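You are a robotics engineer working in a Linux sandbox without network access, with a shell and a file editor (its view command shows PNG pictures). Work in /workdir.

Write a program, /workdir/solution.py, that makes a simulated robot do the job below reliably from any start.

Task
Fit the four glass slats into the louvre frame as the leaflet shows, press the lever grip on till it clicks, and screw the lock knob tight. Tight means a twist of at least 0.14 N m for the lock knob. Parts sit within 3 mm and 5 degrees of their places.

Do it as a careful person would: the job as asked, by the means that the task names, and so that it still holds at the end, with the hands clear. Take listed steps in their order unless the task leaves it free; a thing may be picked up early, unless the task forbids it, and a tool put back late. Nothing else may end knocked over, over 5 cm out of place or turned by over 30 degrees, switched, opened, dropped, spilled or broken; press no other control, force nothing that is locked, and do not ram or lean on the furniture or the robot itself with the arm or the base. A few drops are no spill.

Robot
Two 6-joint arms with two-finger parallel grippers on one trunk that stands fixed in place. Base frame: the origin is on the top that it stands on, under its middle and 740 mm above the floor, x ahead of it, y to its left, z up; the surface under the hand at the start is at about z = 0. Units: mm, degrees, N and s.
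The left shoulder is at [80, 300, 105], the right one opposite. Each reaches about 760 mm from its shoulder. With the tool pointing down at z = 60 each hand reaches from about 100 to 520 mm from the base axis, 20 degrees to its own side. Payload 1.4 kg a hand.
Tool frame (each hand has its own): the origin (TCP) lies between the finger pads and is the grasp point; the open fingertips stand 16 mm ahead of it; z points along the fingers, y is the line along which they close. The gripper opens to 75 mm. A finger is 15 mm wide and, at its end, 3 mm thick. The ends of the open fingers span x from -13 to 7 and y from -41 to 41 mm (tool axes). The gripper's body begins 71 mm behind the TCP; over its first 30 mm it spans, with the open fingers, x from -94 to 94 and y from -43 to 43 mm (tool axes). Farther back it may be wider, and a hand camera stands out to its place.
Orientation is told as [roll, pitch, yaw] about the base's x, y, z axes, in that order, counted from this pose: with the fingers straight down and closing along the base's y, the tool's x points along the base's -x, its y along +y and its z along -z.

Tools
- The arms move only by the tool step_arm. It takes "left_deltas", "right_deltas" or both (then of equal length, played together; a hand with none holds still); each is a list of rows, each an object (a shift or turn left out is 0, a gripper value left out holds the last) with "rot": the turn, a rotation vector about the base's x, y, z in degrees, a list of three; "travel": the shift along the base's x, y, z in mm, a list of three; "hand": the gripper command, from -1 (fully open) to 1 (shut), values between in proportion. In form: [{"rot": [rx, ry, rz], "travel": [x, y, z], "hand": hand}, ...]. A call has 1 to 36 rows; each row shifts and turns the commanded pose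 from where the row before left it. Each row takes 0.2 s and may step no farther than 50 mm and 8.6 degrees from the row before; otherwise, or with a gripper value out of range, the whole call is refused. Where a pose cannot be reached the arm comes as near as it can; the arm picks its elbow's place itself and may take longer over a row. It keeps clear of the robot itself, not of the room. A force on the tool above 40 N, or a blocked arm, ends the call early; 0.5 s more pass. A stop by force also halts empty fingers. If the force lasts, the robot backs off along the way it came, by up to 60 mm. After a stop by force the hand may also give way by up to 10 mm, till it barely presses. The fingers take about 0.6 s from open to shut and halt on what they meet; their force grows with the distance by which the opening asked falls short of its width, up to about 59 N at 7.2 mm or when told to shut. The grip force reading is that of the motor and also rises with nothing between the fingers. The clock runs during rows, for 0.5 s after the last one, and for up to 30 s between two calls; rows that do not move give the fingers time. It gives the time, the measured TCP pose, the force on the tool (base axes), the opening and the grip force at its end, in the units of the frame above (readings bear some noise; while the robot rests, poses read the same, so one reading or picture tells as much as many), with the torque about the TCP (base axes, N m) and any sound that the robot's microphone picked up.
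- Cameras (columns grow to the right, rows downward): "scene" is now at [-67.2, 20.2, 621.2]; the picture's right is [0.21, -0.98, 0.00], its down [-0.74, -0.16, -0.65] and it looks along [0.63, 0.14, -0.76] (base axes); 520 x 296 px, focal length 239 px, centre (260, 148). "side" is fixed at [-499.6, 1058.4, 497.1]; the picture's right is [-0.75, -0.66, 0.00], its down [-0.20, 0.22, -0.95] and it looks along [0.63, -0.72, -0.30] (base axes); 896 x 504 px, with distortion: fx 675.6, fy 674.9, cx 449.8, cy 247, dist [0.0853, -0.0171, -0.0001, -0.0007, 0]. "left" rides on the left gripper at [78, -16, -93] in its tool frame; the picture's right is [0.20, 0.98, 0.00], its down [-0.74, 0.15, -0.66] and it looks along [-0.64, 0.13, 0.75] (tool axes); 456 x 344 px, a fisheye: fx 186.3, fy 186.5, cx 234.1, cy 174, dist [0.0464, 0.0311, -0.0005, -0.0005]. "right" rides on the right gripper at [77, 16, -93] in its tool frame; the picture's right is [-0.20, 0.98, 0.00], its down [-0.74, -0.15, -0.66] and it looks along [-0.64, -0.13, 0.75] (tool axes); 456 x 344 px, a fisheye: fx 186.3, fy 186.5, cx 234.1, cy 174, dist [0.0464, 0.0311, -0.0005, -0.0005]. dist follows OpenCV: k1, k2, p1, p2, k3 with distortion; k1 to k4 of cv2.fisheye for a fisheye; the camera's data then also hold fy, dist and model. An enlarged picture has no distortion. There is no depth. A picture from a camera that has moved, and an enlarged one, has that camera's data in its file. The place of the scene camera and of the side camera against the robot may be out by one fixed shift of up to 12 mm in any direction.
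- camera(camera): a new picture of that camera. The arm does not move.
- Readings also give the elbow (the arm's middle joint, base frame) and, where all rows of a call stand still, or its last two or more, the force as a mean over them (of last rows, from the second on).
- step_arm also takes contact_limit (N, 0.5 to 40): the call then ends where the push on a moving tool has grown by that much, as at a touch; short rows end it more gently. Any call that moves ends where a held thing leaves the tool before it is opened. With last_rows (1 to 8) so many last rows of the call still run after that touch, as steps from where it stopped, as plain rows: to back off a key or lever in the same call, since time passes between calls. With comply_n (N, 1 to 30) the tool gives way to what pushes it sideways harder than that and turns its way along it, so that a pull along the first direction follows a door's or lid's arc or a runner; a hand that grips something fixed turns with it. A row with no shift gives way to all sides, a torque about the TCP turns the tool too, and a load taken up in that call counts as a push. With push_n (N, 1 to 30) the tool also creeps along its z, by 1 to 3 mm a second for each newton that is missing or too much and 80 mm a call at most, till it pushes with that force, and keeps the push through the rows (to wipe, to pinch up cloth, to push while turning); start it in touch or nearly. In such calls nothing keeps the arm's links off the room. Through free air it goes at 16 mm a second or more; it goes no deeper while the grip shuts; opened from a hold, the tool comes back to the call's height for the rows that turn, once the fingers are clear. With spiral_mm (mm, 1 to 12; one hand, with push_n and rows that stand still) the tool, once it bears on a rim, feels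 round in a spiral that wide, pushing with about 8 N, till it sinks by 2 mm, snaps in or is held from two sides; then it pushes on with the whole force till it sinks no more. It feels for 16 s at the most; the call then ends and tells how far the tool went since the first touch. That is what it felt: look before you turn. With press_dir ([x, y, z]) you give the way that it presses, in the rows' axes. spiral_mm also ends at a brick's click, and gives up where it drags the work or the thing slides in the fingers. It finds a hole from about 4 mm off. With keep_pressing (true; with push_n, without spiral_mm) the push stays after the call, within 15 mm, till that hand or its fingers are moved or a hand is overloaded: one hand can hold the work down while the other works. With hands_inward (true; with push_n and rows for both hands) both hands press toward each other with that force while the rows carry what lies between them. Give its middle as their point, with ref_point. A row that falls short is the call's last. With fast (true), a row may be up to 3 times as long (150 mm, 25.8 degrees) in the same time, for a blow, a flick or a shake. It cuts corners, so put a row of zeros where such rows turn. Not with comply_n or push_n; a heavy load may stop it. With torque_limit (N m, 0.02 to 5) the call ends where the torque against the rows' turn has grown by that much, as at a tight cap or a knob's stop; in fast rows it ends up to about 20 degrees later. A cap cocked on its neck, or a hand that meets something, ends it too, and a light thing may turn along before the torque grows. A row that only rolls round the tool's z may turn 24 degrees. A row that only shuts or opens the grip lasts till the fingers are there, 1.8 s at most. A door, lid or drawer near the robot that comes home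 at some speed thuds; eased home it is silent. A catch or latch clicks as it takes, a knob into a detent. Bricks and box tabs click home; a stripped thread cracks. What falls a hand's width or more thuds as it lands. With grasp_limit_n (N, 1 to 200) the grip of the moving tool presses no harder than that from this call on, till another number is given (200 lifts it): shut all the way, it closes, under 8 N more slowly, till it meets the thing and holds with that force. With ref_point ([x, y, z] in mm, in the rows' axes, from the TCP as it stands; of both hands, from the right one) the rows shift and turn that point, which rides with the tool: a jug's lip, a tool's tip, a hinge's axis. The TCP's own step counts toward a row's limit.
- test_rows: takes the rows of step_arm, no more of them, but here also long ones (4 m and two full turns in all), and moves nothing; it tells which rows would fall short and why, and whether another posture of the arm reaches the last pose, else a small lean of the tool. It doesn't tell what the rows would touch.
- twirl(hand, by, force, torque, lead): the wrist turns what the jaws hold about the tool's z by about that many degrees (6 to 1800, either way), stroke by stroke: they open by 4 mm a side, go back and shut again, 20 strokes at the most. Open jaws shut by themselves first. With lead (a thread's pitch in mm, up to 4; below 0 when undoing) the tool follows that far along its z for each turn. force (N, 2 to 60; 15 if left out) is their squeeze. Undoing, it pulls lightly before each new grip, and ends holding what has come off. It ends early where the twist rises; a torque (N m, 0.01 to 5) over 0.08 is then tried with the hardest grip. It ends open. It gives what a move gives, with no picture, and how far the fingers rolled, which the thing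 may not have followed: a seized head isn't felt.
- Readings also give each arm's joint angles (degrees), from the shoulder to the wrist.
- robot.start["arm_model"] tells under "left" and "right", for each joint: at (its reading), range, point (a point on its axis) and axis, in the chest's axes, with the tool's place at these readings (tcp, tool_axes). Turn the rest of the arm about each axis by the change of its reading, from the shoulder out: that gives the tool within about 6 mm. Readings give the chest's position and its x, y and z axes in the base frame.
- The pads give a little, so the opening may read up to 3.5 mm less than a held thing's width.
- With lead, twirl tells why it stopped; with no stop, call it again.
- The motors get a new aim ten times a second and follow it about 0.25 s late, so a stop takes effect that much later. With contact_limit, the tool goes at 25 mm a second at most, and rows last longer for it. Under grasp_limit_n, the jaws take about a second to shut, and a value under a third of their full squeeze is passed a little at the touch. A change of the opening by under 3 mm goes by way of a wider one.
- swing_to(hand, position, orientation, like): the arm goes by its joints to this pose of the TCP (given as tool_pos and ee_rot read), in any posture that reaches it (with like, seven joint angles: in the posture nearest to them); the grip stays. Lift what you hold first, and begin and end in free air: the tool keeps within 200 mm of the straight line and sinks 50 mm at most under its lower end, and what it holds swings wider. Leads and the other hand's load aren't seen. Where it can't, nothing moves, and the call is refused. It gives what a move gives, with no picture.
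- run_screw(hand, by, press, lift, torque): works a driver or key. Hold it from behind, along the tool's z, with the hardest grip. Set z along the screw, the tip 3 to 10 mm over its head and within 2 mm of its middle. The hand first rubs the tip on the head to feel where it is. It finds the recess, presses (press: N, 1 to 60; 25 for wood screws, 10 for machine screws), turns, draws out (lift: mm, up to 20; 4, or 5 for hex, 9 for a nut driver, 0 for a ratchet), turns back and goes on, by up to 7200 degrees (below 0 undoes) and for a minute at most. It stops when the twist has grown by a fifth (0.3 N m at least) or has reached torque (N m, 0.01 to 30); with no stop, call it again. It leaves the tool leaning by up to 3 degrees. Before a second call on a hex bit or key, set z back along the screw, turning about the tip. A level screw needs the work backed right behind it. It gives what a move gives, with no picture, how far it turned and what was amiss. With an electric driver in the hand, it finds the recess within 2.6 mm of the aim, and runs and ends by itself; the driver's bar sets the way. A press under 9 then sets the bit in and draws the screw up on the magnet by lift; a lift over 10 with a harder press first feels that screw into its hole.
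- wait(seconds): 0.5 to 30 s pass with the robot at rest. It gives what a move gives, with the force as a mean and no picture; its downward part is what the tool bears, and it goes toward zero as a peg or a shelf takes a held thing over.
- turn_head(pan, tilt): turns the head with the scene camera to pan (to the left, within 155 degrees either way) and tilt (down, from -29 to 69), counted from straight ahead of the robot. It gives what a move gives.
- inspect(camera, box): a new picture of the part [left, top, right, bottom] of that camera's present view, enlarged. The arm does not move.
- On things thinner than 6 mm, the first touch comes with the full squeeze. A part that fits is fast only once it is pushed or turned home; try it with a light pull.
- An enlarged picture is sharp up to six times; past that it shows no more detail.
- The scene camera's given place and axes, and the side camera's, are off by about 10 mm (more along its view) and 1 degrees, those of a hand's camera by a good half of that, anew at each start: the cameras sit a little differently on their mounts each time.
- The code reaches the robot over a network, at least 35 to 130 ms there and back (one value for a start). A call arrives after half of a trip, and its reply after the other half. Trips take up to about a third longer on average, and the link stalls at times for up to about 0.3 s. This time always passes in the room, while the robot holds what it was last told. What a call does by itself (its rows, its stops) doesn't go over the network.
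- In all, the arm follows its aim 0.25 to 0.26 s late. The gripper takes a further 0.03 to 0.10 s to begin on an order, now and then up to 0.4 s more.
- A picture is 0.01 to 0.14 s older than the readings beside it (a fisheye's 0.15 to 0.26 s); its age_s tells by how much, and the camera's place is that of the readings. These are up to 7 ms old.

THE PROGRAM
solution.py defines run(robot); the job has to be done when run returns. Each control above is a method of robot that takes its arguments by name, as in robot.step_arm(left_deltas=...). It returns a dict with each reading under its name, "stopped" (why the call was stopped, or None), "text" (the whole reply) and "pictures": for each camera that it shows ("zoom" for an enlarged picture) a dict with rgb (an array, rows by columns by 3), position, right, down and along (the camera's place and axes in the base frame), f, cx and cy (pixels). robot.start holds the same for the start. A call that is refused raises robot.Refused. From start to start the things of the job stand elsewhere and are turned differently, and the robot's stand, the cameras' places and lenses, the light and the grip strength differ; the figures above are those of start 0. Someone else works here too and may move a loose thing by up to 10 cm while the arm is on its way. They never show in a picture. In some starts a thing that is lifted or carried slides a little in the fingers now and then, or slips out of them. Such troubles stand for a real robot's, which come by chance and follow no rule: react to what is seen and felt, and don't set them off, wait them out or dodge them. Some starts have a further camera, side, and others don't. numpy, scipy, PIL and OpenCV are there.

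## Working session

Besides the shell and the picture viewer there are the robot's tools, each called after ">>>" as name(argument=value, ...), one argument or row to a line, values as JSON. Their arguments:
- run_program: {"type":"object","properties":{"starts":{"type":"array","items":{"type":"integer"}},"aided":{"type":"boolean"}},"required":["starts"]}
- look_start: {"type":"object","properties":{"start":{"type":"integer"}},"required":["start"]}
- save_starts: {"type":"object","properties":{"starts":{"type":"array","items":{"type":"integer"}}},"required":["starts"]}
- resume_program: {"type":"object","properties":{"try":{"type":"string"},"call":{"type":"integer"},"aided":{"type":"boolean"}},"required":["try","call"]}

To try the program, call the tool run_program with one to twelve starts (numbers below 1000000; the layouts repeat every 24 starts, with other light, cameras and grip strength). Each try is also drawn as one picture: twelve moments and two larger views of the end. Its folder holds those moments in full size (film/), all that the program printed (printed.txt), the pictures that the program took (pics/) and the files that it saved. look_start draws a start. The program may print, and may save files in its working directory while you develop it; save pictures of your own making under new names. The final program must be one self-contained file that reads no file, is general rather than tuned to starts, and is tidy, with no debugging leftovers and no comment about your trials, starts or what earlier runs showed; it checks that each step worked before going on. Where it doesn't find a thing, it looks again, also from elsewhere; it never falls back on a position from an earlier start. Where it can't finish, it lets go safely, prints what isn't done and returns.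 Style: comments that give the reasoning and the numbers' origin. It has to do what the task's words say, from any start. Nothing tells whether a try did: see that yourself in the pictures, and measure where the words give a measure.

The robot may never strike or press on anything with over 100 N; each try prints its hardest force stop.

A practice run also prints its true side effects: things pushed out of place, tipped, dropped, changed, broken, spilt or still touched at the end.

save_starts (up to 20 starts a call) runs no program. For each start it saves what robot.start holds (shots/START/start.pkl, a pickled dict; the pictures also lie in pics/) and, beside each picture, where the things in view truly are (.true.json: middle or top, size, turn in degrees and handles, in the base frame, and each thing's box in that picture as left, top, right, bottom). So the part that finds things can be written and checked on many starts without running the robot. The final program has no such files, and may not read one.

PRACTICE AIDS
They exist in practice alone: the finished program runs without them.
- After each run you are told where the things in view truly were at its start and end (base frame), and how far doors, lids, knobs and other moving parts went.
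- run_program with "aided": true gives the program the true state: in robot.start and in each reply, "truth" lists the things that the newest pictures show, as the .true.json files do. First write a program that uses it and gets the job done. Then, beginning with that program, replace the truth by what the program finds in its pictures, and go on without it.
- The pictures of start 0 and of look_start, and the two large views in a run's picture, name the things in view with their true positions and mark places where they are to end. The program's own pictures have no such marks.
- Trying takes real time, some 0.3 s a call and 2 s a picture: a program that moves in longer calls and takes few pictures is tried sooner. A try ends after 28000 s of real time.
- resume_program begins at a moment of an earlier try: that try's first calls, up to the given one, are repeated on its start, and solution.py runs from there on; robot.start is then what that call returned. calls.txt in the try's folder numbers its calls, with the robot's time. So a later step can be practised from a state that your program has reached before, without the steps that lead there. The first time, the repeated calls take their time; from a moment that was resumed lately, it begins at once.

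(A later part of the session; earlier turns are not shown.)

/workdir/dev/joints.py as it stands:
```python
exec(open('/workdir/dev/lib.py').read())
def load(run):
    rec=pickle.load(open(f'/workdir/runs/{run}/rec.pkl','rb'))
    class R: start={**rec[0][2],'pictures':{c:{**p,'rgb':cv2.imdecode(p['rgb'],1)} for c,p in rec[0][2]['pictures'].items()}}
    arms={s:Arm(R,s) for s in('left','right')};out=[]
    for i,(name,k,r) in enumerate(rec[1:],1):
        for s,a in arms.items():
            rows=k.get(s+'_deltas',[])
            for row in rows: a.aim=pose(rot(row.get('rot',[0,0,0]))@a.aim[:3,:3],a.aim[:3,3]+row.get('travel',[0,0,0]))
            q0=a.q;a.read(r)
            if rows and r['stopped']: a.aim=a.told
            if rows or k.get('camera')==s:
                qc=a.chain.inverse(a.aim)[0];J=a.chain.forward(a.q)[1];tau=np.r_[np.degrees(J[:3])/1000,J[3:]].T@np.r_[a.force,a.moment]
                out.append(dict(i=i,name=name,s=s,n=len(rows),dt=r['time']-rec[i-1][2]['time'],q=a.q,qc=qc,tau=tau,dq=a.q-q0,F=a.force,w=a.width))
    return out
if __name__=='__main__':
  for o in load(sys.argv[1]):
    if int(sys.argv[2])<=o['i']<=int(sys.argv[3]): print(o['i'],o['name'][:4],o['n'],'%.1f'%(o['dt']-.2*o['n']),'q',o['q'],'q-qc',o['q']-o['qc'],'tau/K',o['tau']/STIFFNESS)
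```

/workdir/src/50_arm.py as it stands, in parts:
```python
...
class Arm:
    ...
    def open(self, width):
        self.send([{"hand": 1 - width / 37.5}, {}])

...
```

```bash
cd /workdir && sed -i "s/        for s,a in arms.items():/        if 'left_ee_rot' not in r: continue\n        for s,a in arms.items():/; s/r\['time'\]-rec\[i-1\]\[2\]\['time'\]/r['time']-rec[i-1][2].get('time',np.nan)/" dev/joints.py; python3 dev/joints.py 019_start67 30 53;python3 dev/joints.py 019_start48 49 57; python3 - <<'E'
import pickle,numpy as np
np.set_printoptions(precision=2,suppress=True)
rec=pickle.load(open('/workdir/runs/019_start67/rec.pkl','rb'))
for r in rec[50][1]['left_deltas']: print(np.array(r['travel']),np.array(r['rot']))
print(rec[49][2].keys())
E
```

```text
30 step 14 0.5 q [  6.72 -17.77 109.13  50.91  95.18   6.2 ] q-qc [ 0.01  0.41  0.65  2.12  0.07 -0.08] tau/K [ 0.07  0.53  0.61  1.26 -0.37 -0.  ]
31 step 12 0.6 q [  6.62 -17.84 109.08  49.2   94.78   6.1 ] q-qc [-0.07  0.53  1.01  2.11 -0.2  -0.26] tau/K [-0.03  0.59  0.74  1.8  -0.11  0.13]
33 step 13 nan q [  6.48 -17.58 110.3   47.38  95.21   6.51] q-qc [ 0.06  0.59  0.72  1.95  0.29 -0.07] tau/K [ 0.16  0.43  0.65  2.33 -0.75 -0.07]
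34 step 12 0.5 q [  6.46 -17.83 110.27  47.28  94.87   6.42] q-qc [ 0.08  0.53  0.79  1.86  0.17 -0.17] tau/K [-0.06  0.73  0.97  2.66  0.01 -0.05]
36 step 12 nan q [  6.53 -18.38 113.83  44.22  94.89   6.6 ] q-qc [0.21 0.5  0.24 2.36 0.27 0.01] tau/K [-0.1   0.37  0.46  1.23  0.3  -0.02]
37 step 13 0.5 q [  6.46 -18.79 118.39  40.18  94.77   6.61] q-qc [0.13 0.49 0.42 2.3  0.15 0.02] tau/K [-0.02  0.26  0.27  0.58  0.04  0.08]
38 step 13 0.6 q [  6.41 -18.95 122.73  35.79  94.8    6.49] q-qc [ 0.08  0.45  0.13  2.41  0.17 -0.1 ] tau/K [ 0.08  0.29  0.19 -0.39 -0.44 -0.14]
39 step 13 0.5 q [  6.64 -18.76 127.5   30.89  94.98   6.71] q-qc [0.3  0.39 0.52 2.14 0.35 0.11] tau/K [-0.14  0.39  0.48  1.23  0.58 -0.15]
40 step 12 0.6 q [  6.4  -18.51 131.21  26.9   94.7    6.51] q-qc [ 0.05  0.1   0.58  2.34  0.06 -0.1 ] tau/K [-0.12  0.56  0.94  3.52  0.45 -0.16]
41 step 9 0.6 q [  6.39 -18.68 131.42  26.8   94.8    6.49] q-qc [-0.01  0.04  0.39  0.15  0.04 -0.  ] tau/K [ 0.12  0.18  0.04 -0.21 -0.58  0.42]
42 step 2 0.8 q [  6.36 -18.68 131.42  26.8   94.77   6.51] q-qc [-0.04  0.03  0.39  0.15  0.01  0.02] tau/K [ 0.12  0.02 -0.07 -0.58 -0.68  0.35]
43 step 13 0.5 q [  6.36 -19.44 119.57  38.61  94.78   6.41] q-qc [-0.03 -0.14  0.48 -0.56  0.03 -0.06] tau/K [ 0.05 -0.06 -0.16 -0.86 -0.28  0.2 ]
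45 step 2 nan q [  6.36 -19.44 119.57  38.61  94.78   6.41] q-qc [-0.03 -0.14  0.48 -0.56  0.03 -0.06] tau/K [-0.04 -0.07 -0.04 -0.05  0.2  -0.05]
46 step 36 0.6 q [ 66.88  47.44  37.33  67.91 134.91  57.1 ] q-qc [-0.51 -1.4   0.73 -0.35 -1.05 -0.81] tau/K [-0.21 -0.09  0.11  1.81  0.54 -0.63]
47 step 1 0.5 q [ 66.93  47.44  37.33  67.91 135.09  57.1 ] q-qc [-0.46 -1.4   0.73 -0.35 -0.86 -0.81] tau/K [ 0.25 -0.25 -0.14 -0.07 -0.28 -0.19]
48 step 13 0.6 q [ 67.35  47.57  40.21  65.83 135.69  57.71] q-qc [-0.05 -0.36  0.54 -0.27 -0.27 -0.2 ] tau/K [-0.09 -0.34 -0.25 -0.91  0.6   0.15]
50 step 12 nan q [ 67.43  46.65  43.31  64.44 135.9   57.98] q-qc [-0.08 -1.04  3.93 -1.74 -0.12 -0.14] tau/K [-0.21  0.45  0.44  2.16 -0.05 -0.2 ]
51 step 12 0.5 q [ 67.45  49.09  36.01  67.72 135.79  58.12] q-qc [-0.13  0.28  0.02 -0.24 -0.29 -0.14] tau/K [-0.05 -0.27 -0.16 -0.34  0.34  0.04]
52 step 12 0.6 q [ 67.54  49.03  36.25  67.94 135.89  58.19] q-qc [-0.09  1.06 -2.23  0.89 -0.3  -0.09] tau/K [-0.54  0.11  0.37  3.47  1.26 -0.79]
53 step 12 0.6 q [ 67.79  47.08  41.7   65.81 136.11  58.41] q-qc [ 0.18 -0.33  1.57 -0.48 -0.12  0.16] tau/K [ 0.23  0.13 -0.07 -1.44 -0.8   0.42]
49 step 2 nan q [ -4.17 -12.06 109.9   49.57  88.77  -6.59] q-qc [ 0.24  0.32 -0.15 -0.51  0.25  0.11] tau/K [-0.04  0.21  0.55  2.43  0.15 -0.21]
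50 step 35 0.6 q [ 61.15  39.51  47.67  66.67 124.58  50.51] q-qc [-0.26 -1.23  0.55 -0.7  -0.72 -0.63] tau/K [-0.04 -0.04  0.25  2.77  0.11 -0.65]
51 step 13 0.5 q [ 61.45  40.82  49.14  65.93 125.32  50.99] q-qc [ 0.04  0.66 -0.38  0.38  0.02 -0.15] tau/K [ 0.07 -0.12 -0.31 -2.31 -0.14  0.11]
53 step 12 nan q [ 61.27  40.79  48.39  65.9  125.11  51.09] q-qc [-0.03  0.79 -0.59  0.2   0.07 -0.06] tau/K [ 0.59 -0.49 -0.83 -5.56 -0.78  0.93]
54 step 23 0.6 q [ 61.34  38.73  62.8   53.69 125.09  51.01] q-qc [ 0.01  0.83 -0.31 -0.03  0.04 -0.17] tau/K [-0.    0.1  -0.09 -1.05 -0.15  0.03]
55 step 12 0.5 q [ 61.06  38.01  62.61  53.4  124.9   50.8 ] q-qc [-0.17  0.49 -0.6  -0.33 -0.18 -0.41] tau/K [-0.3   0.26  0.39  2.23  0.55 -0.28]
56 step 12 0.6 q [ 61.3   37.84  63.8   53.48 125.21  51.31] q-qc [-0.06  0.11  0.37 -0.46 -0.04 -0.08] tau/K [ 0.09  0.05  0.2   1.37 -0.2   0.09]
57 step 12 0.6 q [ 61.54  37.82  64.5   53.08 125.28  51.32] q-qc [ 0.21 -0.14  1.51 -0.97  0.08  0.06] tau/K [ 0.31  0.1  -0.08 -1.09 -1.02  0.39]
[ 3.51  4.15 20.61] [-2.44 -0.21 -0.48]
[ -8.82  -9.38 -33.57] [ 3.76 -0.14  0.99]
[ 8.82  9.38 33.57] [-3.76  0.14 -0.99]
[ -8.82  -9.38 -33.57] [ 3.76 -0.14  0.99]
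[ 8.82  9.38 33.57] [-3.76  0.14 -0.99]
[ -8.82  -9.38 -33.57] [ 3.76 -0.14  0.99]
[ 8.82  9.38 33.57] [-3.76  0.14 -0.99]
[ -8.82  -9.38 -33.57] [ 3.76 -0.14  0.99]
[ 8.82  9.38 33.57] [-3.76  0.14 -0.99]
[ -8.82  -9.38 -33.57] [ 3.76 -0.14  0.99]
[ 4.58  4.4  16.77] [-1.89  0.12 -0.47]
[0. 0. 0.] [0. 0. 0.]
dict_keys(['stopped', 'text', 'taken', 'truth', 'pictures'])
```

```bash
cd /workdir && wc -l src/* dev/*.py && cat src/10_geometry.py src/20_shapes.py
```

```text
   172 src/10_geometry.py
   102 src/20_shapes.py
   255 src/30_vision.py
    64 src/40_chain.py
   253 src/50_arm.py
    90 src/60_bench.py
   142 src/70_slats.py
   132 src/80_finding.py
   180 src/82_fetching.py
    96 src/84_fastening.py
     6 src/90_run.py
     9 dev/build.py
     9 dev/ed.py
    31 dev/exp1.py
     9 dev/exp10.py
    21 dev/exp2.py
    48 dev/exp3.py
    30 dev/exp4.py
    29 dev/exp5.py
    22 dev/exp6.py
    17 dev/exp7.py
    27 dev/exp8.py
    31 dev/exp9.py
    61 dev/fitfinger.py
    98 dev/fitmodel.py
    56 dev/harness.py
    19 dev/joints.py
    58 dev/kin.py
    41 dev/lib.py
    14 dev/mont.py
    35 dev/replay.py
    51 dev/vis.py
  2208 total
"""Assemble the louvre vent: four glass slats, the lever grip and the lock knob.

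The arms' readings are some millimetres and degrees off, so every fine move is
steered by the hand camera. Each thing is modelled as a few convex solids whose
outlines are fitted to the edges in a picture. The frame's outline tells where
the camera is, the fingers' where the tool is, and a part's how it lies or is
held. Units: mm, degrees, N.

Unless said otherwise, poses are in "frame axes": the origin lies on the table
under the middle of the louvre frame, x runs along the slats away from the lever,
y to the left of that and z up.
"""
import itertools

import cv2
import numpy as np
from scipy.ndimage import gaussian_filter1d
from scipy.optimize import least_squares
from scipy.spatial import ConvexHull
from scipy.spatial.transform import Rotation


class Trouble(Exception):
    """A step did not work out; the text says what was seen or felt."""


# ---------------------------------------------------------------- geometry

X, Y, Z = np.eye(3)
DOWN = np.diag([-1.0, 1.0, -1.0])  # the tool's axes at roll = pitch = yaw = 0
norm = np.linalg.norm


def unit(v):
    return v / (norm(v, axis=-1, keepdims=True) + 1e-12)


def rot(vector):
    return Rotation.from_rotvec(np.array(vector, float), degrees=True).as_matrix()


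def rotvec(R):
    return Rotation.from_matrix(R).as_rotvec(degrees=True)


def angle(a, b):
    return np.degrees(np.arccos(np.clip(unit(a) @ unit(b), -1, 1)))


def pose(R=np.eye(3), p=(0, 0, 0)):
    T = np.eye(4)
    T[:3, :3], T[:3, 3] = R, p
    return T


def shift(p):
    return pose(p=p)


def turn(vector, about=np.zeros(3)):
    R = rot(vector)
    return pose(R, about - R @ about)


def inv(T):
    return pose(T[:3, :3].T, -T[:3, :3].T @ T[:3, 3])


def apply(T, points):
    return np.asarray(points, float) @ T[:3, :3].T + T[:3, 3]


def nudge(T, step):
    """T shifted by step[:3] and turned by step[3:], in its own axes."""
    return T @ pose(rot(step[3:]), step[:3])


def step_between(A, B):
    D = inv(A) @ B
    return np.r_[D[:3, 3], rotvec(D[:3, :3])]


def least_turn(a, b):
    """The rotation vector that takes direction a to direction b."""
    return unit(np.cross(a, b)) * angle(a, b)


def tool_pose(p, lean=0.0, yaw=0.0):
    """The tool at p, its fingers leaning from straight down toward the heading yaw."""
    return pose(rot(Z * yaw) @ rot(-Y * lean) @ DOWN, p)


def spread(mm, degrees):
    """The covariance of the six steps of nudge(), from their standard deviations."""
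    return np.diag(np.r_[np.broadcast_to(mm, 3), np.broadcast_to(degrees, 3)] ** 2.0)


class Solid:
    """A convex body: its face planes, and its edges with the two faces that meet at each."""

    def __init__(self, material, planes, edges, faces):
        self.material, self.planes, self.edges, self.faces = material, planes, edges, faces

    def moved(self, T):
        return Solid(self.material, self.planes @ inv(T), apply(T, self.edges), self.faces)

    def distance(self, points):
        """How far the points lie outside; less than the truth beside edges."""
        flat = self.planes[:, :3] @ np.reshape(points, (-1, 3)).T + self.planes[:, 3:]
        return flat.max(0).reshape(np.shape(points)[:-1])

    def silhouette(self, eye):
        facing = self.planes @ np.r_[eye, 1] > 0
        return self.edges[facing[self.faces[:, 0]] != facing[self.faces[:, 1]]]

    def hit(self, eye, rays):
        """How far each ray goes till it enters; infinite where it misses."""
        slope = self.planes[:, :3] @ rays.T + 1e-12
        reach = -(self.planes @ np.r_[eye, 1])[:, None] / slope
        enter = np.where(slope < 0, reach, -np.inf).max(0)
        leave = np.where(slope > 0, reach, np.inf).min(0)
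        return np.where((enter < leave) & (enter > 0), enter, np.inf)


def convex(material, corners):
    hull = ConvexHull(corners)
    planes, face = np.unique(hull.equations.round(6) + 0.0, axis=0, return_inverse=True)
    edges, faces = [], []
    for a, others in enumerate(hull.neighbors):
        for k, b in enumerate(others):
            if face[a] < face[b]:
                edges.append(hull.points[np.delete(hull.simplices[a], k)])
                faces.append((face[a], face[b]))
    return Solid(material, planes, np.array(edges), np.array(faces))


def block(material, xs, ys, zs):
    return convex(material, list(itertools.product(xs, ys, zs)))


def lathe(material, profile, at=(0, 0), sides=32):
    """A round body about a vertical axis, from (radius, z) pairs."""
    ring = np.arange(sides) * 2 * np.pi / sides
    return convex(material, [(at[0] + r * np.cos(a), at[1] + r * np.sin(a), z)
                             for r, z in profile for a in ring])


def moved(solids, T):
    return [solid.moved(T) for solid in solids]


def wireframe(solids, spacing=12):
    """Points along all edges, to test for clearance."""
    points = [np.linspace(a, b, int(norm(b - a) / spacing) + 2) for solid in solids for a, b in solid.edges]
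    points = np.vstack(points)
    return points[np.unique((points / 4).round(), axis=0, return_index=True)[1]]


def clearance(points, poses, solids):
    """For each pose the least distance of the points that it carries from the solids."""
    poses = np.reshape(poses, (-1, 4, 4))
    placed = points @ poses[:, :3, :3].swapaxes(1, 2) + poses[:, None, :3, 3]
    return np.min([solid.distance(placed).min(1) for solid in solids], 0)


def first_hit(solids, eye, rays):
    """For each ray the index of the solid that it meets first (-1: none), and how far off."""
    reach = np.array([solid.hit(eye, rays) for solid in solids])
    nearest = reach.min(0)
    return np.where(np.isfinite(nearest), reach.argmin(0), -1), nearest


# ---------------------------------------------------------------- shapes
# The kit's dimensions, measured by triangulation in enlarged pictures (to about 0.3 mm).

BOARD_TOP = 12.0
BOARD_X, BOARD_Y = (-150, 190), (-410, 310)
SLOTS = (133.5, 44.5, -44.5, -133.5)  # y of the channel pairs, in the leaflet's order
RACK = (-250.0, -293.0, -336.0, -379.0)  # y of the grooves in which the slats wait
CHANNEL_TOP, CHANNEL_FLOOR = 105.5, 22.0
SLAT_HALF = np.array([95.0, 2.5, 50.0])
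PIN_FOOT, PIN_LENGTH = np.array([-101.1, 0.0, 100.0]), 24.0
STUD_FOOT, STUD_LENGTH = np.array([-113.2, -89.0, 85.0]), 12.0


def both_sides(low, high):
    return (low, high), (-high, -low)


def frame_solids():
    solids = [block("board", BOARD_X, BOARD_Y, (0, BOARD_TOP))]
    solids += [block("red", xs, (-195.7, 195.7), (12, 81)) for xs in both_sides(104.3, 121.8)]
    solids += [block("red", (-104.3, 104.3), ys, (12, 81)) for ys in both_sides(180.8, 195.7)]
    solids += [block("metal", xs, (-180.8, 180.8), (42, 79.5)) for xs in both_sides(100, 104.3)]
    solids += [block("metal", xs, (y - 6.1, y + 6.1), (17.5, CHANNEL_TOP))
               for xs in both_sides(83, 100.5) for y in SLOTS]
    solids += [lathe("metal", [(9, 96), (9, 100)], PIN_FOOT, 24),
               lathe("metal", [(4, 100), (4, 122), (2.9, 124)], PIN_FOOT, 16),
               lathe("metal", [(9, 82), (9, 85)], STUD_FOOT, 24),
               lathe("metal", [(3, 85), (3, 96), (2, 97)], STUD_FOOT, 16)]
    return solids


def board_fittings():
    """Rack, corner blocks, lever stem and a peg: they hide edges, but have too little contrast to be fitted."""
    solids = [block("vague", (-106, 106), (y - 11, y + 11), (12, 34)) for y in RACK]
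    solids += [block("vague", xs, ys, (12, 25))
               for xs in both_sides(95, 136) for ys in both_sides(168, 210)]
    solids += [block("vague", (-106, -96), (-8, 8), (40, 96)), lathe("vague", [(3, 12), (3, 26)], (40, 265), 8)]
    return solids


FRAME, FITTINGS = frame_solids(), board_fittings()
TABLE = block("table", (-260, 230), (-470, 520), (-10, 0))
# The leaflet leans back behind the board; all along that side is kept clear.
LEAFLET = convex("vague", [(x, y, z) for x, z in ((195, 0), (275, 275), (450, 275), (450, 0)) for y in (-400, 260)])
GROUND = block("table", (-2000, 2000), (-2000, 2000), (-1000, 0))
SLAT = [block("glass", *np.c_[-SLAT_HALF, SLAT_HALF])]


class Part:
    """A round part that goes on a post. Its origin is its middle, and z points away from its hole's mouth."""

    def __init__(self, name, body, marks, tilts, post_foot, post_length):
        self.name, self.body, self.tilts = name, body, tilts  # tilts: those at which it can rest
        self.looks = body + marks  # marks are thin discs: the faces and holes that show as edges
        self.corners = [np.unique(solid.edges.reshape(-1, 3), axis=0) for solid in body]
        self.radius, _, self.half = np.vstack(self.corners).max(0)
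        self.seat, self.post_length = shift(post_foot + Z * self.half), post_length

    def height(self, R):
        """Of its middle over what it rests on."""
        return -(np.vstack(self.corners) @ R[2]).min()


def disc(material, radius, z):
    return lathe(material, [(radius, z - 0.02), (radius, z + 0.02)])


GRIP = Part("lever grip", [lathe("black", [(10, -20), (10, 16), (6, 20)])],
            [disc("hole", 5.3, -20)], (0, 90), PIN_FOOT, PIN_LENGTH)
KNOB = Part("lock knob", [lathe("brass", [(8, -9), (8, -3)]), lathe("brass", [(13.8, -3), (13.8, 9)])],
            [disc("brass face", 13.8, 9), disc("hole", 3.3, 9.04), disc("hole", 3.9, -9)],
            (0, 46, 65, 90, 180), STUD_FOOT, STUD_LENGTH)

# A finger in sections from its tip back, fitted to its outline at several openings:
# z, rear x, front x, then y (from the pad outward) of the inner face, the outer face at
# the rear and the outer face at the front.
FINGER = [(16.0, -5.2, 5.5, 0.0, 1.6, 2.65),
          (7.8, -13.55, 5.65, 0.0, 2.0, 4.1),
          (-11.6, -27.5, 5.95, 0.0, 2.5, 7.4),
          (-51.8, -68.5, 6.15, 3.9, 6.0, 24.05)]


def finger_solids(side, sections=FINGER):
    rings = [[(rear, side * inner, z), (front, side * inner, z),
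              (rear, side * out_rear, z), (front, side * out_front, z)]
             for z, rear, front, inner, out_rear, out_front in sections]
    return [convex("finger", a + b) for a, b in zip(rings, rings[1:])]


FINGERS = {side: finger_solids(side) for side in (-1, 1)}
PALM = block("finger", (-94, 8), (-43, 43), (-101, -62))
WRIST = block("finger", (-76, -12), (-32, 32), (-200, -101))


def fingers(width):
    return [s.moved(shift(Y * side * width / 2)) for side in (-1, 1) for s in FINGERS[side]]


def knuckles(width):
    return [block("finger", (-82, 6.2), ys, (-66, -51.8)) for ys in both_sides(width / 2 + 4, width / 2 + 25)]
```

```bash
cd /workdir && cat src/40_chain.py src/50_arm.py
```

```text
# ---------------------------------------------------------------- arms

class Chain:
    """Kinematics of one arm in base axes, for many postures at once."""

    USED = [0, 1, 3, 4, 5, 6]  # the third of the seven readings belongs to no joint

    def __init__(self, model, chest):
        self.at, span, self.points, axes = (np.array(model[key], float)[self.USED]
                                            for key in ("at", "range", "point", "axis"))
        self.points, self.axes = self.points + chest, unit(axes)
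        self.low, self.high = span.T
        self.home = pose(Rotation.from_matrix(np.transpose(model["tool_axes"])).as_matrix(),
                         np.add(model["tcp"], chest))
        self.crosses = np.cross(np.eye(3), self.axes[:, None])
        # The elbow's range ends, for planning, where the arm is straight.
        self.low[2] = self.at[2] - angle(*np.diff(self.points[1:4], axis=0))

    def forward(self, q):
        """Tool poses, and their change (mm and degrees, base axes) for a degree of each joint."""
        turns = np.radians(q - self.at)[..., None, None]
        T = np.tile(np.eye(4), np.shape(q)[:-1] + (1, 1))
        link, points, axes = T.copy(), [], []
        for k, (point, axis, cross) in enumerate(zip(self.points, self.axes, self.crosses)):
            points.append(T[..., :3, :3] @ point + T[..., :3, 3])
            axes.append(T[..., :3, :3] @ axis)
            R = np.eye(3) + np.sin(turns[..., k, :, :]) * cross + (1 - np.cos(turns[..., k, :, :])) * (cross @ cross)
            link[..., :3, :3], link[..., :3, 3] = R, point - R @ point
            T = T @ link
        T = T @ self.home
        points, axes = np.stack(points, -2), np.stack(axes, -2)
        travel = np.radians(np.cross(axes, T[..., None, :3, 3] - points))
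        return T, np.concatenate([travel, axes], -1).swapaxes(-1, -2)

    def inverse(self, goals):
        """Elbow-up joint angles for a list of tool poses; NaN where there are none."""
        goals = np.reshape(goals, (-1, 4, 4))
        wrist = goals[:, :3] @ inv(self.home) @ np.r_[self.points[5], 1] - self.points[0]
        heading = np.degrees(np.arctan2(wrist[:, 1], wrist[:, 0]))
        twist = (np.degrees(np.arctan2(-goals[:, 0, 1], goals[:, 1, 1])) - heading + 180) % 360 - 180
        q = np.tile([0.0, 20, 90, 50, 90, 0], (len(goals), 1))
        q[:, 0], q[:, 5] = heading * self.axes[0, 2], -twist * (self.axes[5] @ self.home[:3, 2])
        scale = np.array([1, 1, 1, 3, 3, 3])  # a degree counts as 3 mm
        open_ = np.arange(len(goals))
        for _ in range(25):
            T, slopes = self.forward(q[open_])
            miss = scale * np.c_[goals[open_, :3, 3] - T[:, :3, 3],
                                 rotvec(goals[open_, :3, :3] @ T[:, :3, :3].swapaxes(1, 2))]
            far = norm(miss, axis=1) > 0.01
            open_, miss, slopes = open_[far], miss[far], scale[:, None] * slopes[far]
            if not far.any():
                break
            step = np.linalg.solve(slopes.swapaxes(1, 2) @ slopes + 1e-3 * np.eye(6),
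                                   slopes.swapaxes(1, 2) @ miss[..., None])[..., 0]
            q[open_] += step * np.minimum(1, 25 / abs(step).max(1, keepdims=True))
            q[:, 2] = np.maximum(q[:, 2], self.low[2] + 2)
        q[open_] = np.nan
        return q

    def margin(self, q, kept=0):
        """Degrees left to the nearest end of a joint's range."""
        return np.nan_to_num(np.minimum(q - self.low, self.high - q) - kept, nan=-99).min(-1)


# A joint sticks until its command is 0.5 to 1 degree away. A command that trembles by these
# amounts, row by row, just breaks the friction: the tool then shakes by about 1 mm, but follows
# to 0.5 mm. Shoulder and elbow go opposite ways so that their shaking partly cancels.
TREMBLE = np.array([0.95, 1.9, -1.7, 1.45, 1.35, 1.35])
SHOULDER_TREMBLE = 1.4  # more by this times the sine of its angle, since its friction grows with the load
PACE = np.array([2.2, 2.2, 2.5, 3.5, 3.5, 4.5])  # degrees a row in free air: about 80 mm/s at the tool
STIFFNESS = np.radians([80, 80, 80, 10, 10, 10])  # N m a degree, from the torque read against a joint's lag
REACH_MARGIN = np.array([6, 6, 16, 5, 12, 6])  # degrees kept from the joints' ends in planning


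def ease(count):
    return (1 - np.cos(np.pi * np.arange(1, count + 1) / count)) / 2


class Arm:
    """One arm with its camera. It takes and tells true poses in frame axes.

    How its readings err is learnt from every picture of the frame, with a Kalman filter. The
    errors are: a nudge of the frame's place, an offset of each joint and a nudge of the tool.
    """

    def __init__(self, robot, side):
        self.robot, self.side = robot, side
        self.chain = Chain(robot.start["arm_model"][side], robot.start["chest position"])
        self.base = np.eye(4)  # the base in frame axes, once the frame is found
        self.errors = np.zeros(18)
        self.doubt = np.diag(np.r_[10, 10, 2, 0.1, 0.1, 1.5, [1.5] * 6, [1.0] * 3, [0.4] * 3] ** 2)
        self.calibrated = False
        self.heard = ""  # the sounds since this was last cleared
        self.read(robot.start)
        self.lens = View(robot.start["pictures"][side])
        self.mount = inv(self.told) @ self.lens.told  # the camera in tool axes
        self.aim = self.told  # the commanded pose, on which the next row builds
        self.wanted = self.q  # the joint angles that are meant by it
        self.lead = np.zeros(6)  # what is added to them against sag

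    # -- where it is

    def read(self, reply):
        self.told = pose(Rotation.from_euler("xyz", reply[self.side + "_ee_rot"], degrees=True).as_matrix() @ DOWN,
                         reply[self.side + "_tool_pos"])
        self.q = np.array(reply[self.side + "_joint angles"])[Chain.USED]
        # Joint angles are told to 0.1 degree, the tool's place to 0.1 mm: together they are finer.
        T, slopes = self.chain.forward(self.q)
        miss = np.r_[self.told[:3, 3] - T[:3, 3], rotvec(self.told[:3, :3] @ T[:3, :3].T)]
        self.q = self.q + np.linalg.solve(slopes.T @ slopes + 4 * np.eye(6), slopes.T @ miss)
        self.width, self.force, self.moment = (reply[self.side + key] for key in ("_width", "_ft_force", "_moment"))
        self.heard += str(reply.get("heard") or "")
        self.reply = reply

    def tool_at(self, q, errors=None):
        errors = self.errors if errors is None else errors
        reached = nudge(np.eye(4), errors[:6]) @ self.base @ self.chain.forward(q + errors[6:12])[0]
        return nudge(reached, errors[12:])

    def joints_for(self, poses):
        base, tool = nudge(np.eye(4), self.errors[:6]) @ self.base, nudge(np.eye(4), self.errors[12:])
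        return self.chain.inverse(inv(base) @ np.array(poses) @ inv(tool)) - self.errors[6:12]

    def spare(self, poses):
        """Degrees by which the poses keep within the planning range of the joints."""
        return self.chain.margin(self.joints_for(poses), REACH_MARGIN)

    def facing(self, point):
        """The first joint's angle at which the arm points there."""
        x, y, _ = apply(inv(self.base), point) - self.chain.points[0]
        return np.clip(np.degrees(np.arctan2(y, x)), -110, 110) * self.chain.axes[0, 2]

    @property
    def tool(self):
        return self.tool_at(self.q)

    @property
    def goal(self):
        return self.tool_at(self.wanted)

    def hand(self):
        """The solids of the hand that its own camera may see."""
        return moved(fingers(self.width) + knuckles(self.width) + [PALM], self.tool)

    def hull(self, width):
        """Points on the hand and its camera, in tool axes."""
        y = np.sign(self.mount[1, 3]) * 16
        camera = block("finger", (66, 100), (y - 16, y + 16), (-120, -82))
        return wireframe(fingers(width) + knuckles(width) + [PALM, WRIST, camera], 16)

    # -- seeing

    def picture(self, box=None):
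        if box is None:
            view = View(self.robot.camera(camera=self.side)["pictures"][self.side])
        else:
            view = View(self.robot.inspect(camera=self.side, box=[int(v) for v in box])["pictures"]["zoom"])
        view.at = self.tool @ self.mount
        return view

    def close_up(self, point, radius):
        """An enlarged picture of a ball of that radius, at 0.4 mm a pixel: as fine as the shapes are known."""
        seen = apply(inv(self.tool @ self.mount), point)
        half = round(np.clip(self.lens.f[0] * radius / norm(seen), 16, 120))
        middle = np.clip(self.lens.project(seen).round(), half + 1, self.lens.size - half - 1)
        return self.picture([*(middle - half), *(middle + half)]).shrink(int(2 * radius / 0.4))

    def find_mount(self):
        """Measure where the camera sits, from the fingers' outline at two openings."""
        shots = []
        for width in (75, 8):
            self.open(width)
            shots.append((self.picture([134, 90, 334, 270]), self.width))
        for depth in (0, 9, -9):  # the mount errs most along the view
            mount, doubt, support = nudge(self.mount, np.r_[0, 0, depth, 0, 0, 0]), spread((4, 4, 7), 0.35), []
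            for view, width in shots:
                view.at = mount
                mount, fit = locate(view, fingers(width), doubt, knuckles(width) + [PALM])
                doubt = fit.doubt + spread(0.15, 0.02)
                support.append(fit.support)
            log("mount", self.side, step_between(self.mount, mount), support)  # DBG
            if min(support) > 0.6:
                self.mount = mount
                return
        raise Trouble(f"the {self.side} camera does not show its fingers clearly")

    def look(self, others):
        """Take a picture and learn from the frame in it where the tool is. None if it isn't recognised."""
        view = self.picture()

        def camera(errors):
            return self.tool_at(self.q, errors) @ self.mount

        # Between looks the gears' play (0.1 degree) is taken up anew, and the frame may shift.
        self.doubt = self.doubt + np.diag(np.r_[0.3, 0.3, 0.1, 0, 0, 0.05, [0.12] * 6, [0] * 6] ** 2)
        slopes = np.stack([step_between(view.at, camera(self.errors + step)) / 0.01
                           for step in 0.01 * np.eye(18)], 1)
        prior, expected = slopes @ self.doubt @ slopes.T, view.at
        for wider in (1, 3):
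            view.at = expected
            seen, fit = locate(view, FRAME, prior * wider ** 2, others, self.hand())
            log("look", self.side, step_between(expected, seen), fit.support, fit.count, np.sqrt(np.diag(fit.doubt)))  # DBG
            if fit.support > 0.64 and fit.count > 40:
                break
        else:
            return None
        gain = self.doubt @ slopes.T @ np.linalg.inv(prior)
        for _ in range(3):
            self.errors = self.errors + gain @ step_between(camera(self.errors), seen)
        self.doubt = wider ** 2 * (self.doubt - gain @ prior @ gain.T) + gain @ fit.doubt @ gain.T
        view.at = camera(self.errors)
        return view

    # -- moving

    def send(self, rows, **options):
        self.read(self.robot.step_arm(**{self.side + "_deltas": rows}, **options))
        if self.reply["stopped"]:
            self.take_over()
            raise Trouble(f"the {self.side} arm was stopped: {self.reply['stopped']}")

    def take_over(self):
        """Go on from where the arm stands, after the robot has set the command itself."""
        self.aim, self.wanted = self.told, self.q

    def play(self, path, tremble=False):
        """Go through joint angles, one to a row."""
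        commands = np.array(path) + self.lead
        if tremble:
            size = TREMBLE + np.outer(np.sin(np.radians(commands[:, 1])), np.eye(6)[1] * SHOULDER_TREMBLE)
            commands += size * (-1) ** np.arange(len(path))[::-1, None]
        # The last row stands still, so that the next picture, which is 0.25 s old, shows the arm at rest.
        commands = np.vstack([commands] + [path[-1] + self.lead] * (1 + tremble))
        aims = self.chain.forward(np.clip(commands, self.chain.low + 0.5, self.chain.high - 0.5))[0]
        rows = []
        for aim in aims:
            travel, spin = aim[:3, 3] - self.aim[:3, 3], rotvec(aim[:3, :3] @ self.aim[:3, :3].T)
            parts = int(max(norm(travel) / 49, norm(spin) / 8.5)) + 1
            rows += [{"travel": (travel / parts).tolist(), "rot": (spin / parts).tolist()}] * parts
            self.aim = aim
        self.wanted = path[-1]
        for start in range(0, len(rows), 36):
            self.send(rows[start:start + 36])

    def line_to(self, goal, pace, gently=True):
        start = self.goal
        travel, spin = goal[:3, 3] - start[:3, 3], rotvec(goal[:3, :3] @ start[:3, :3].T)
        count = int(max(norm(travel), 4 * norm(spin)) / pace) + 1
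        parts = ease(count) if gently else np.arange(1, count + 1) / count
        path = self.joints_for([pose(rot(spin * t) @ start[:3, :3], start[:3, 3] + travel * t) for t in parts])
        if self.chain.margin(path[-1]) < 0 or np.isnan(path).any():
            raise Trouble(f"the {self.side} arm does not reach {goal[:3, 3].round()}")
        return path

    def move(self, goal, pace=12):
        """In a straight line, at so many mm a row; it ends up to 8 mm short."""
        self.play(self.line_to(goal, pace))

    def creep(self, goal, pace=2.5, dwell=6):
        """Slowly and exactly. Gives by how much the tool stays off the goal."""
        path = self.line_to(goal, pace, gently=False)
        self.play(np.vstack([path] + [path[-1]] * dwell), tremble=True)
        log("creep", goal[:3, 3], self.tool[:3, 3] - goal[:3, 3], self.q - self.wanted, self.force)  # DBG
        return self.tool[:3, 3] - goal[:3, 3]

    def settle(self, goal, within=0.8):
        """Creep to a goal in free air, and learn the sag there. Height counts less, as it matters less."""
        for gain in (0.9, 0.7, 0.5, 0.4):
            miss = norm(self.creep(goal, pace=4, dwell=9) * [1, 1, 0.4])
            if miss < within and norm(step_between(goal, self.tool)[3:]) < 0.5 * within:
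                return
            self.lead = np.clip(self.lead + gain * (self.wanted - self.q), -5, 5)
        if miss > 4:
            raise Trouble(f"the {self.side} hand stays {miss:.0f} mm off its goal")

    def bear(self, force=(0, 0, 0), torque=(0, 0, 0)):
        """Bear on what the tool touches, by commanding each soft joint just far enough past where it stands."""
        load = np.r_[np.degrees(force) / 1000, torque] @ self.chain.forward(self.q)[1]
        self.play(np.linspace(self.wanted, self.q + load / STIFFNESS, 5)[[1, 2, 3, 4, 4, 4, 4]], tremble=True)
        log("bear", force, torque, self.tool[:3, 3], self.q[5], self.force, self.moment)  # DBG

    def route(self, end, points, obstacles):
        """A path through joint space that keeps the points (tool axes) clear; None if there is none.

        Shoulder or elbow may be raised after the start and before the end.
        """
        lifts = [np.zeros(6)] + [-size * np.eye(6)[joint] for size in (5, 10, 16, 24, 36) for joint in (1, 2)]
        ends = np.array([self.wanted, end])
        needed = clearance(points, self.tool_at(ends), obstacles) - 2
        for first, second in sorted(itertools.product(lifts, lifts), key=lambda pair: -np.sum(pair)):
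            corners = np.array([ends[0], ends[0] + first, end + second, end])
            if self.chain.margin(corners).min() < min(3, self.chain.margin(ends).min()):
                continue
            path = np.vstack([a + np.outer(ease(int((abs(b - a) / PACE).max()) + 1), b - a)
                              for a, b in zip(corners, corners[1:])])
            poses = self.tool_at(path)
            # Near its ends the path may be as close as they are; it has to gain 1 mm in 4 from there.
            away = norm(poses[:, None, :3, 3] - self.tool_at(ends)[:, :3, 3], axis=-1)
            if (clearance(points, poses, obstacles) > np.minimum((needed + away / 4).min(1), 22)).all():
                return path

    def travel(self, goal, obstacles, load=()):
        """Go round the obstacles to a pose or to joint angles. load: solids in tool axes."""
        end = self.joints_for(goal)[0] if np.ndim(goal) == 2 else goal
        points = np.vstack([self.hull(self.width)] + [wireframe([solid]) for solid in load])
        path = self.route(end, points, obstacles) if self.chain.margin(end) > 0 else None
        if path is None:
            raise Trouble(f"the {self.side} arm has no clear way")
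        self.play(path)

    def open(self, width):
        self.send([{"hand": 1 - width / 37.5}, {}])

    def shut(self, force=200):
        self.send([{"hand": 1.0}, {}], grasp_limit_n=force)
```

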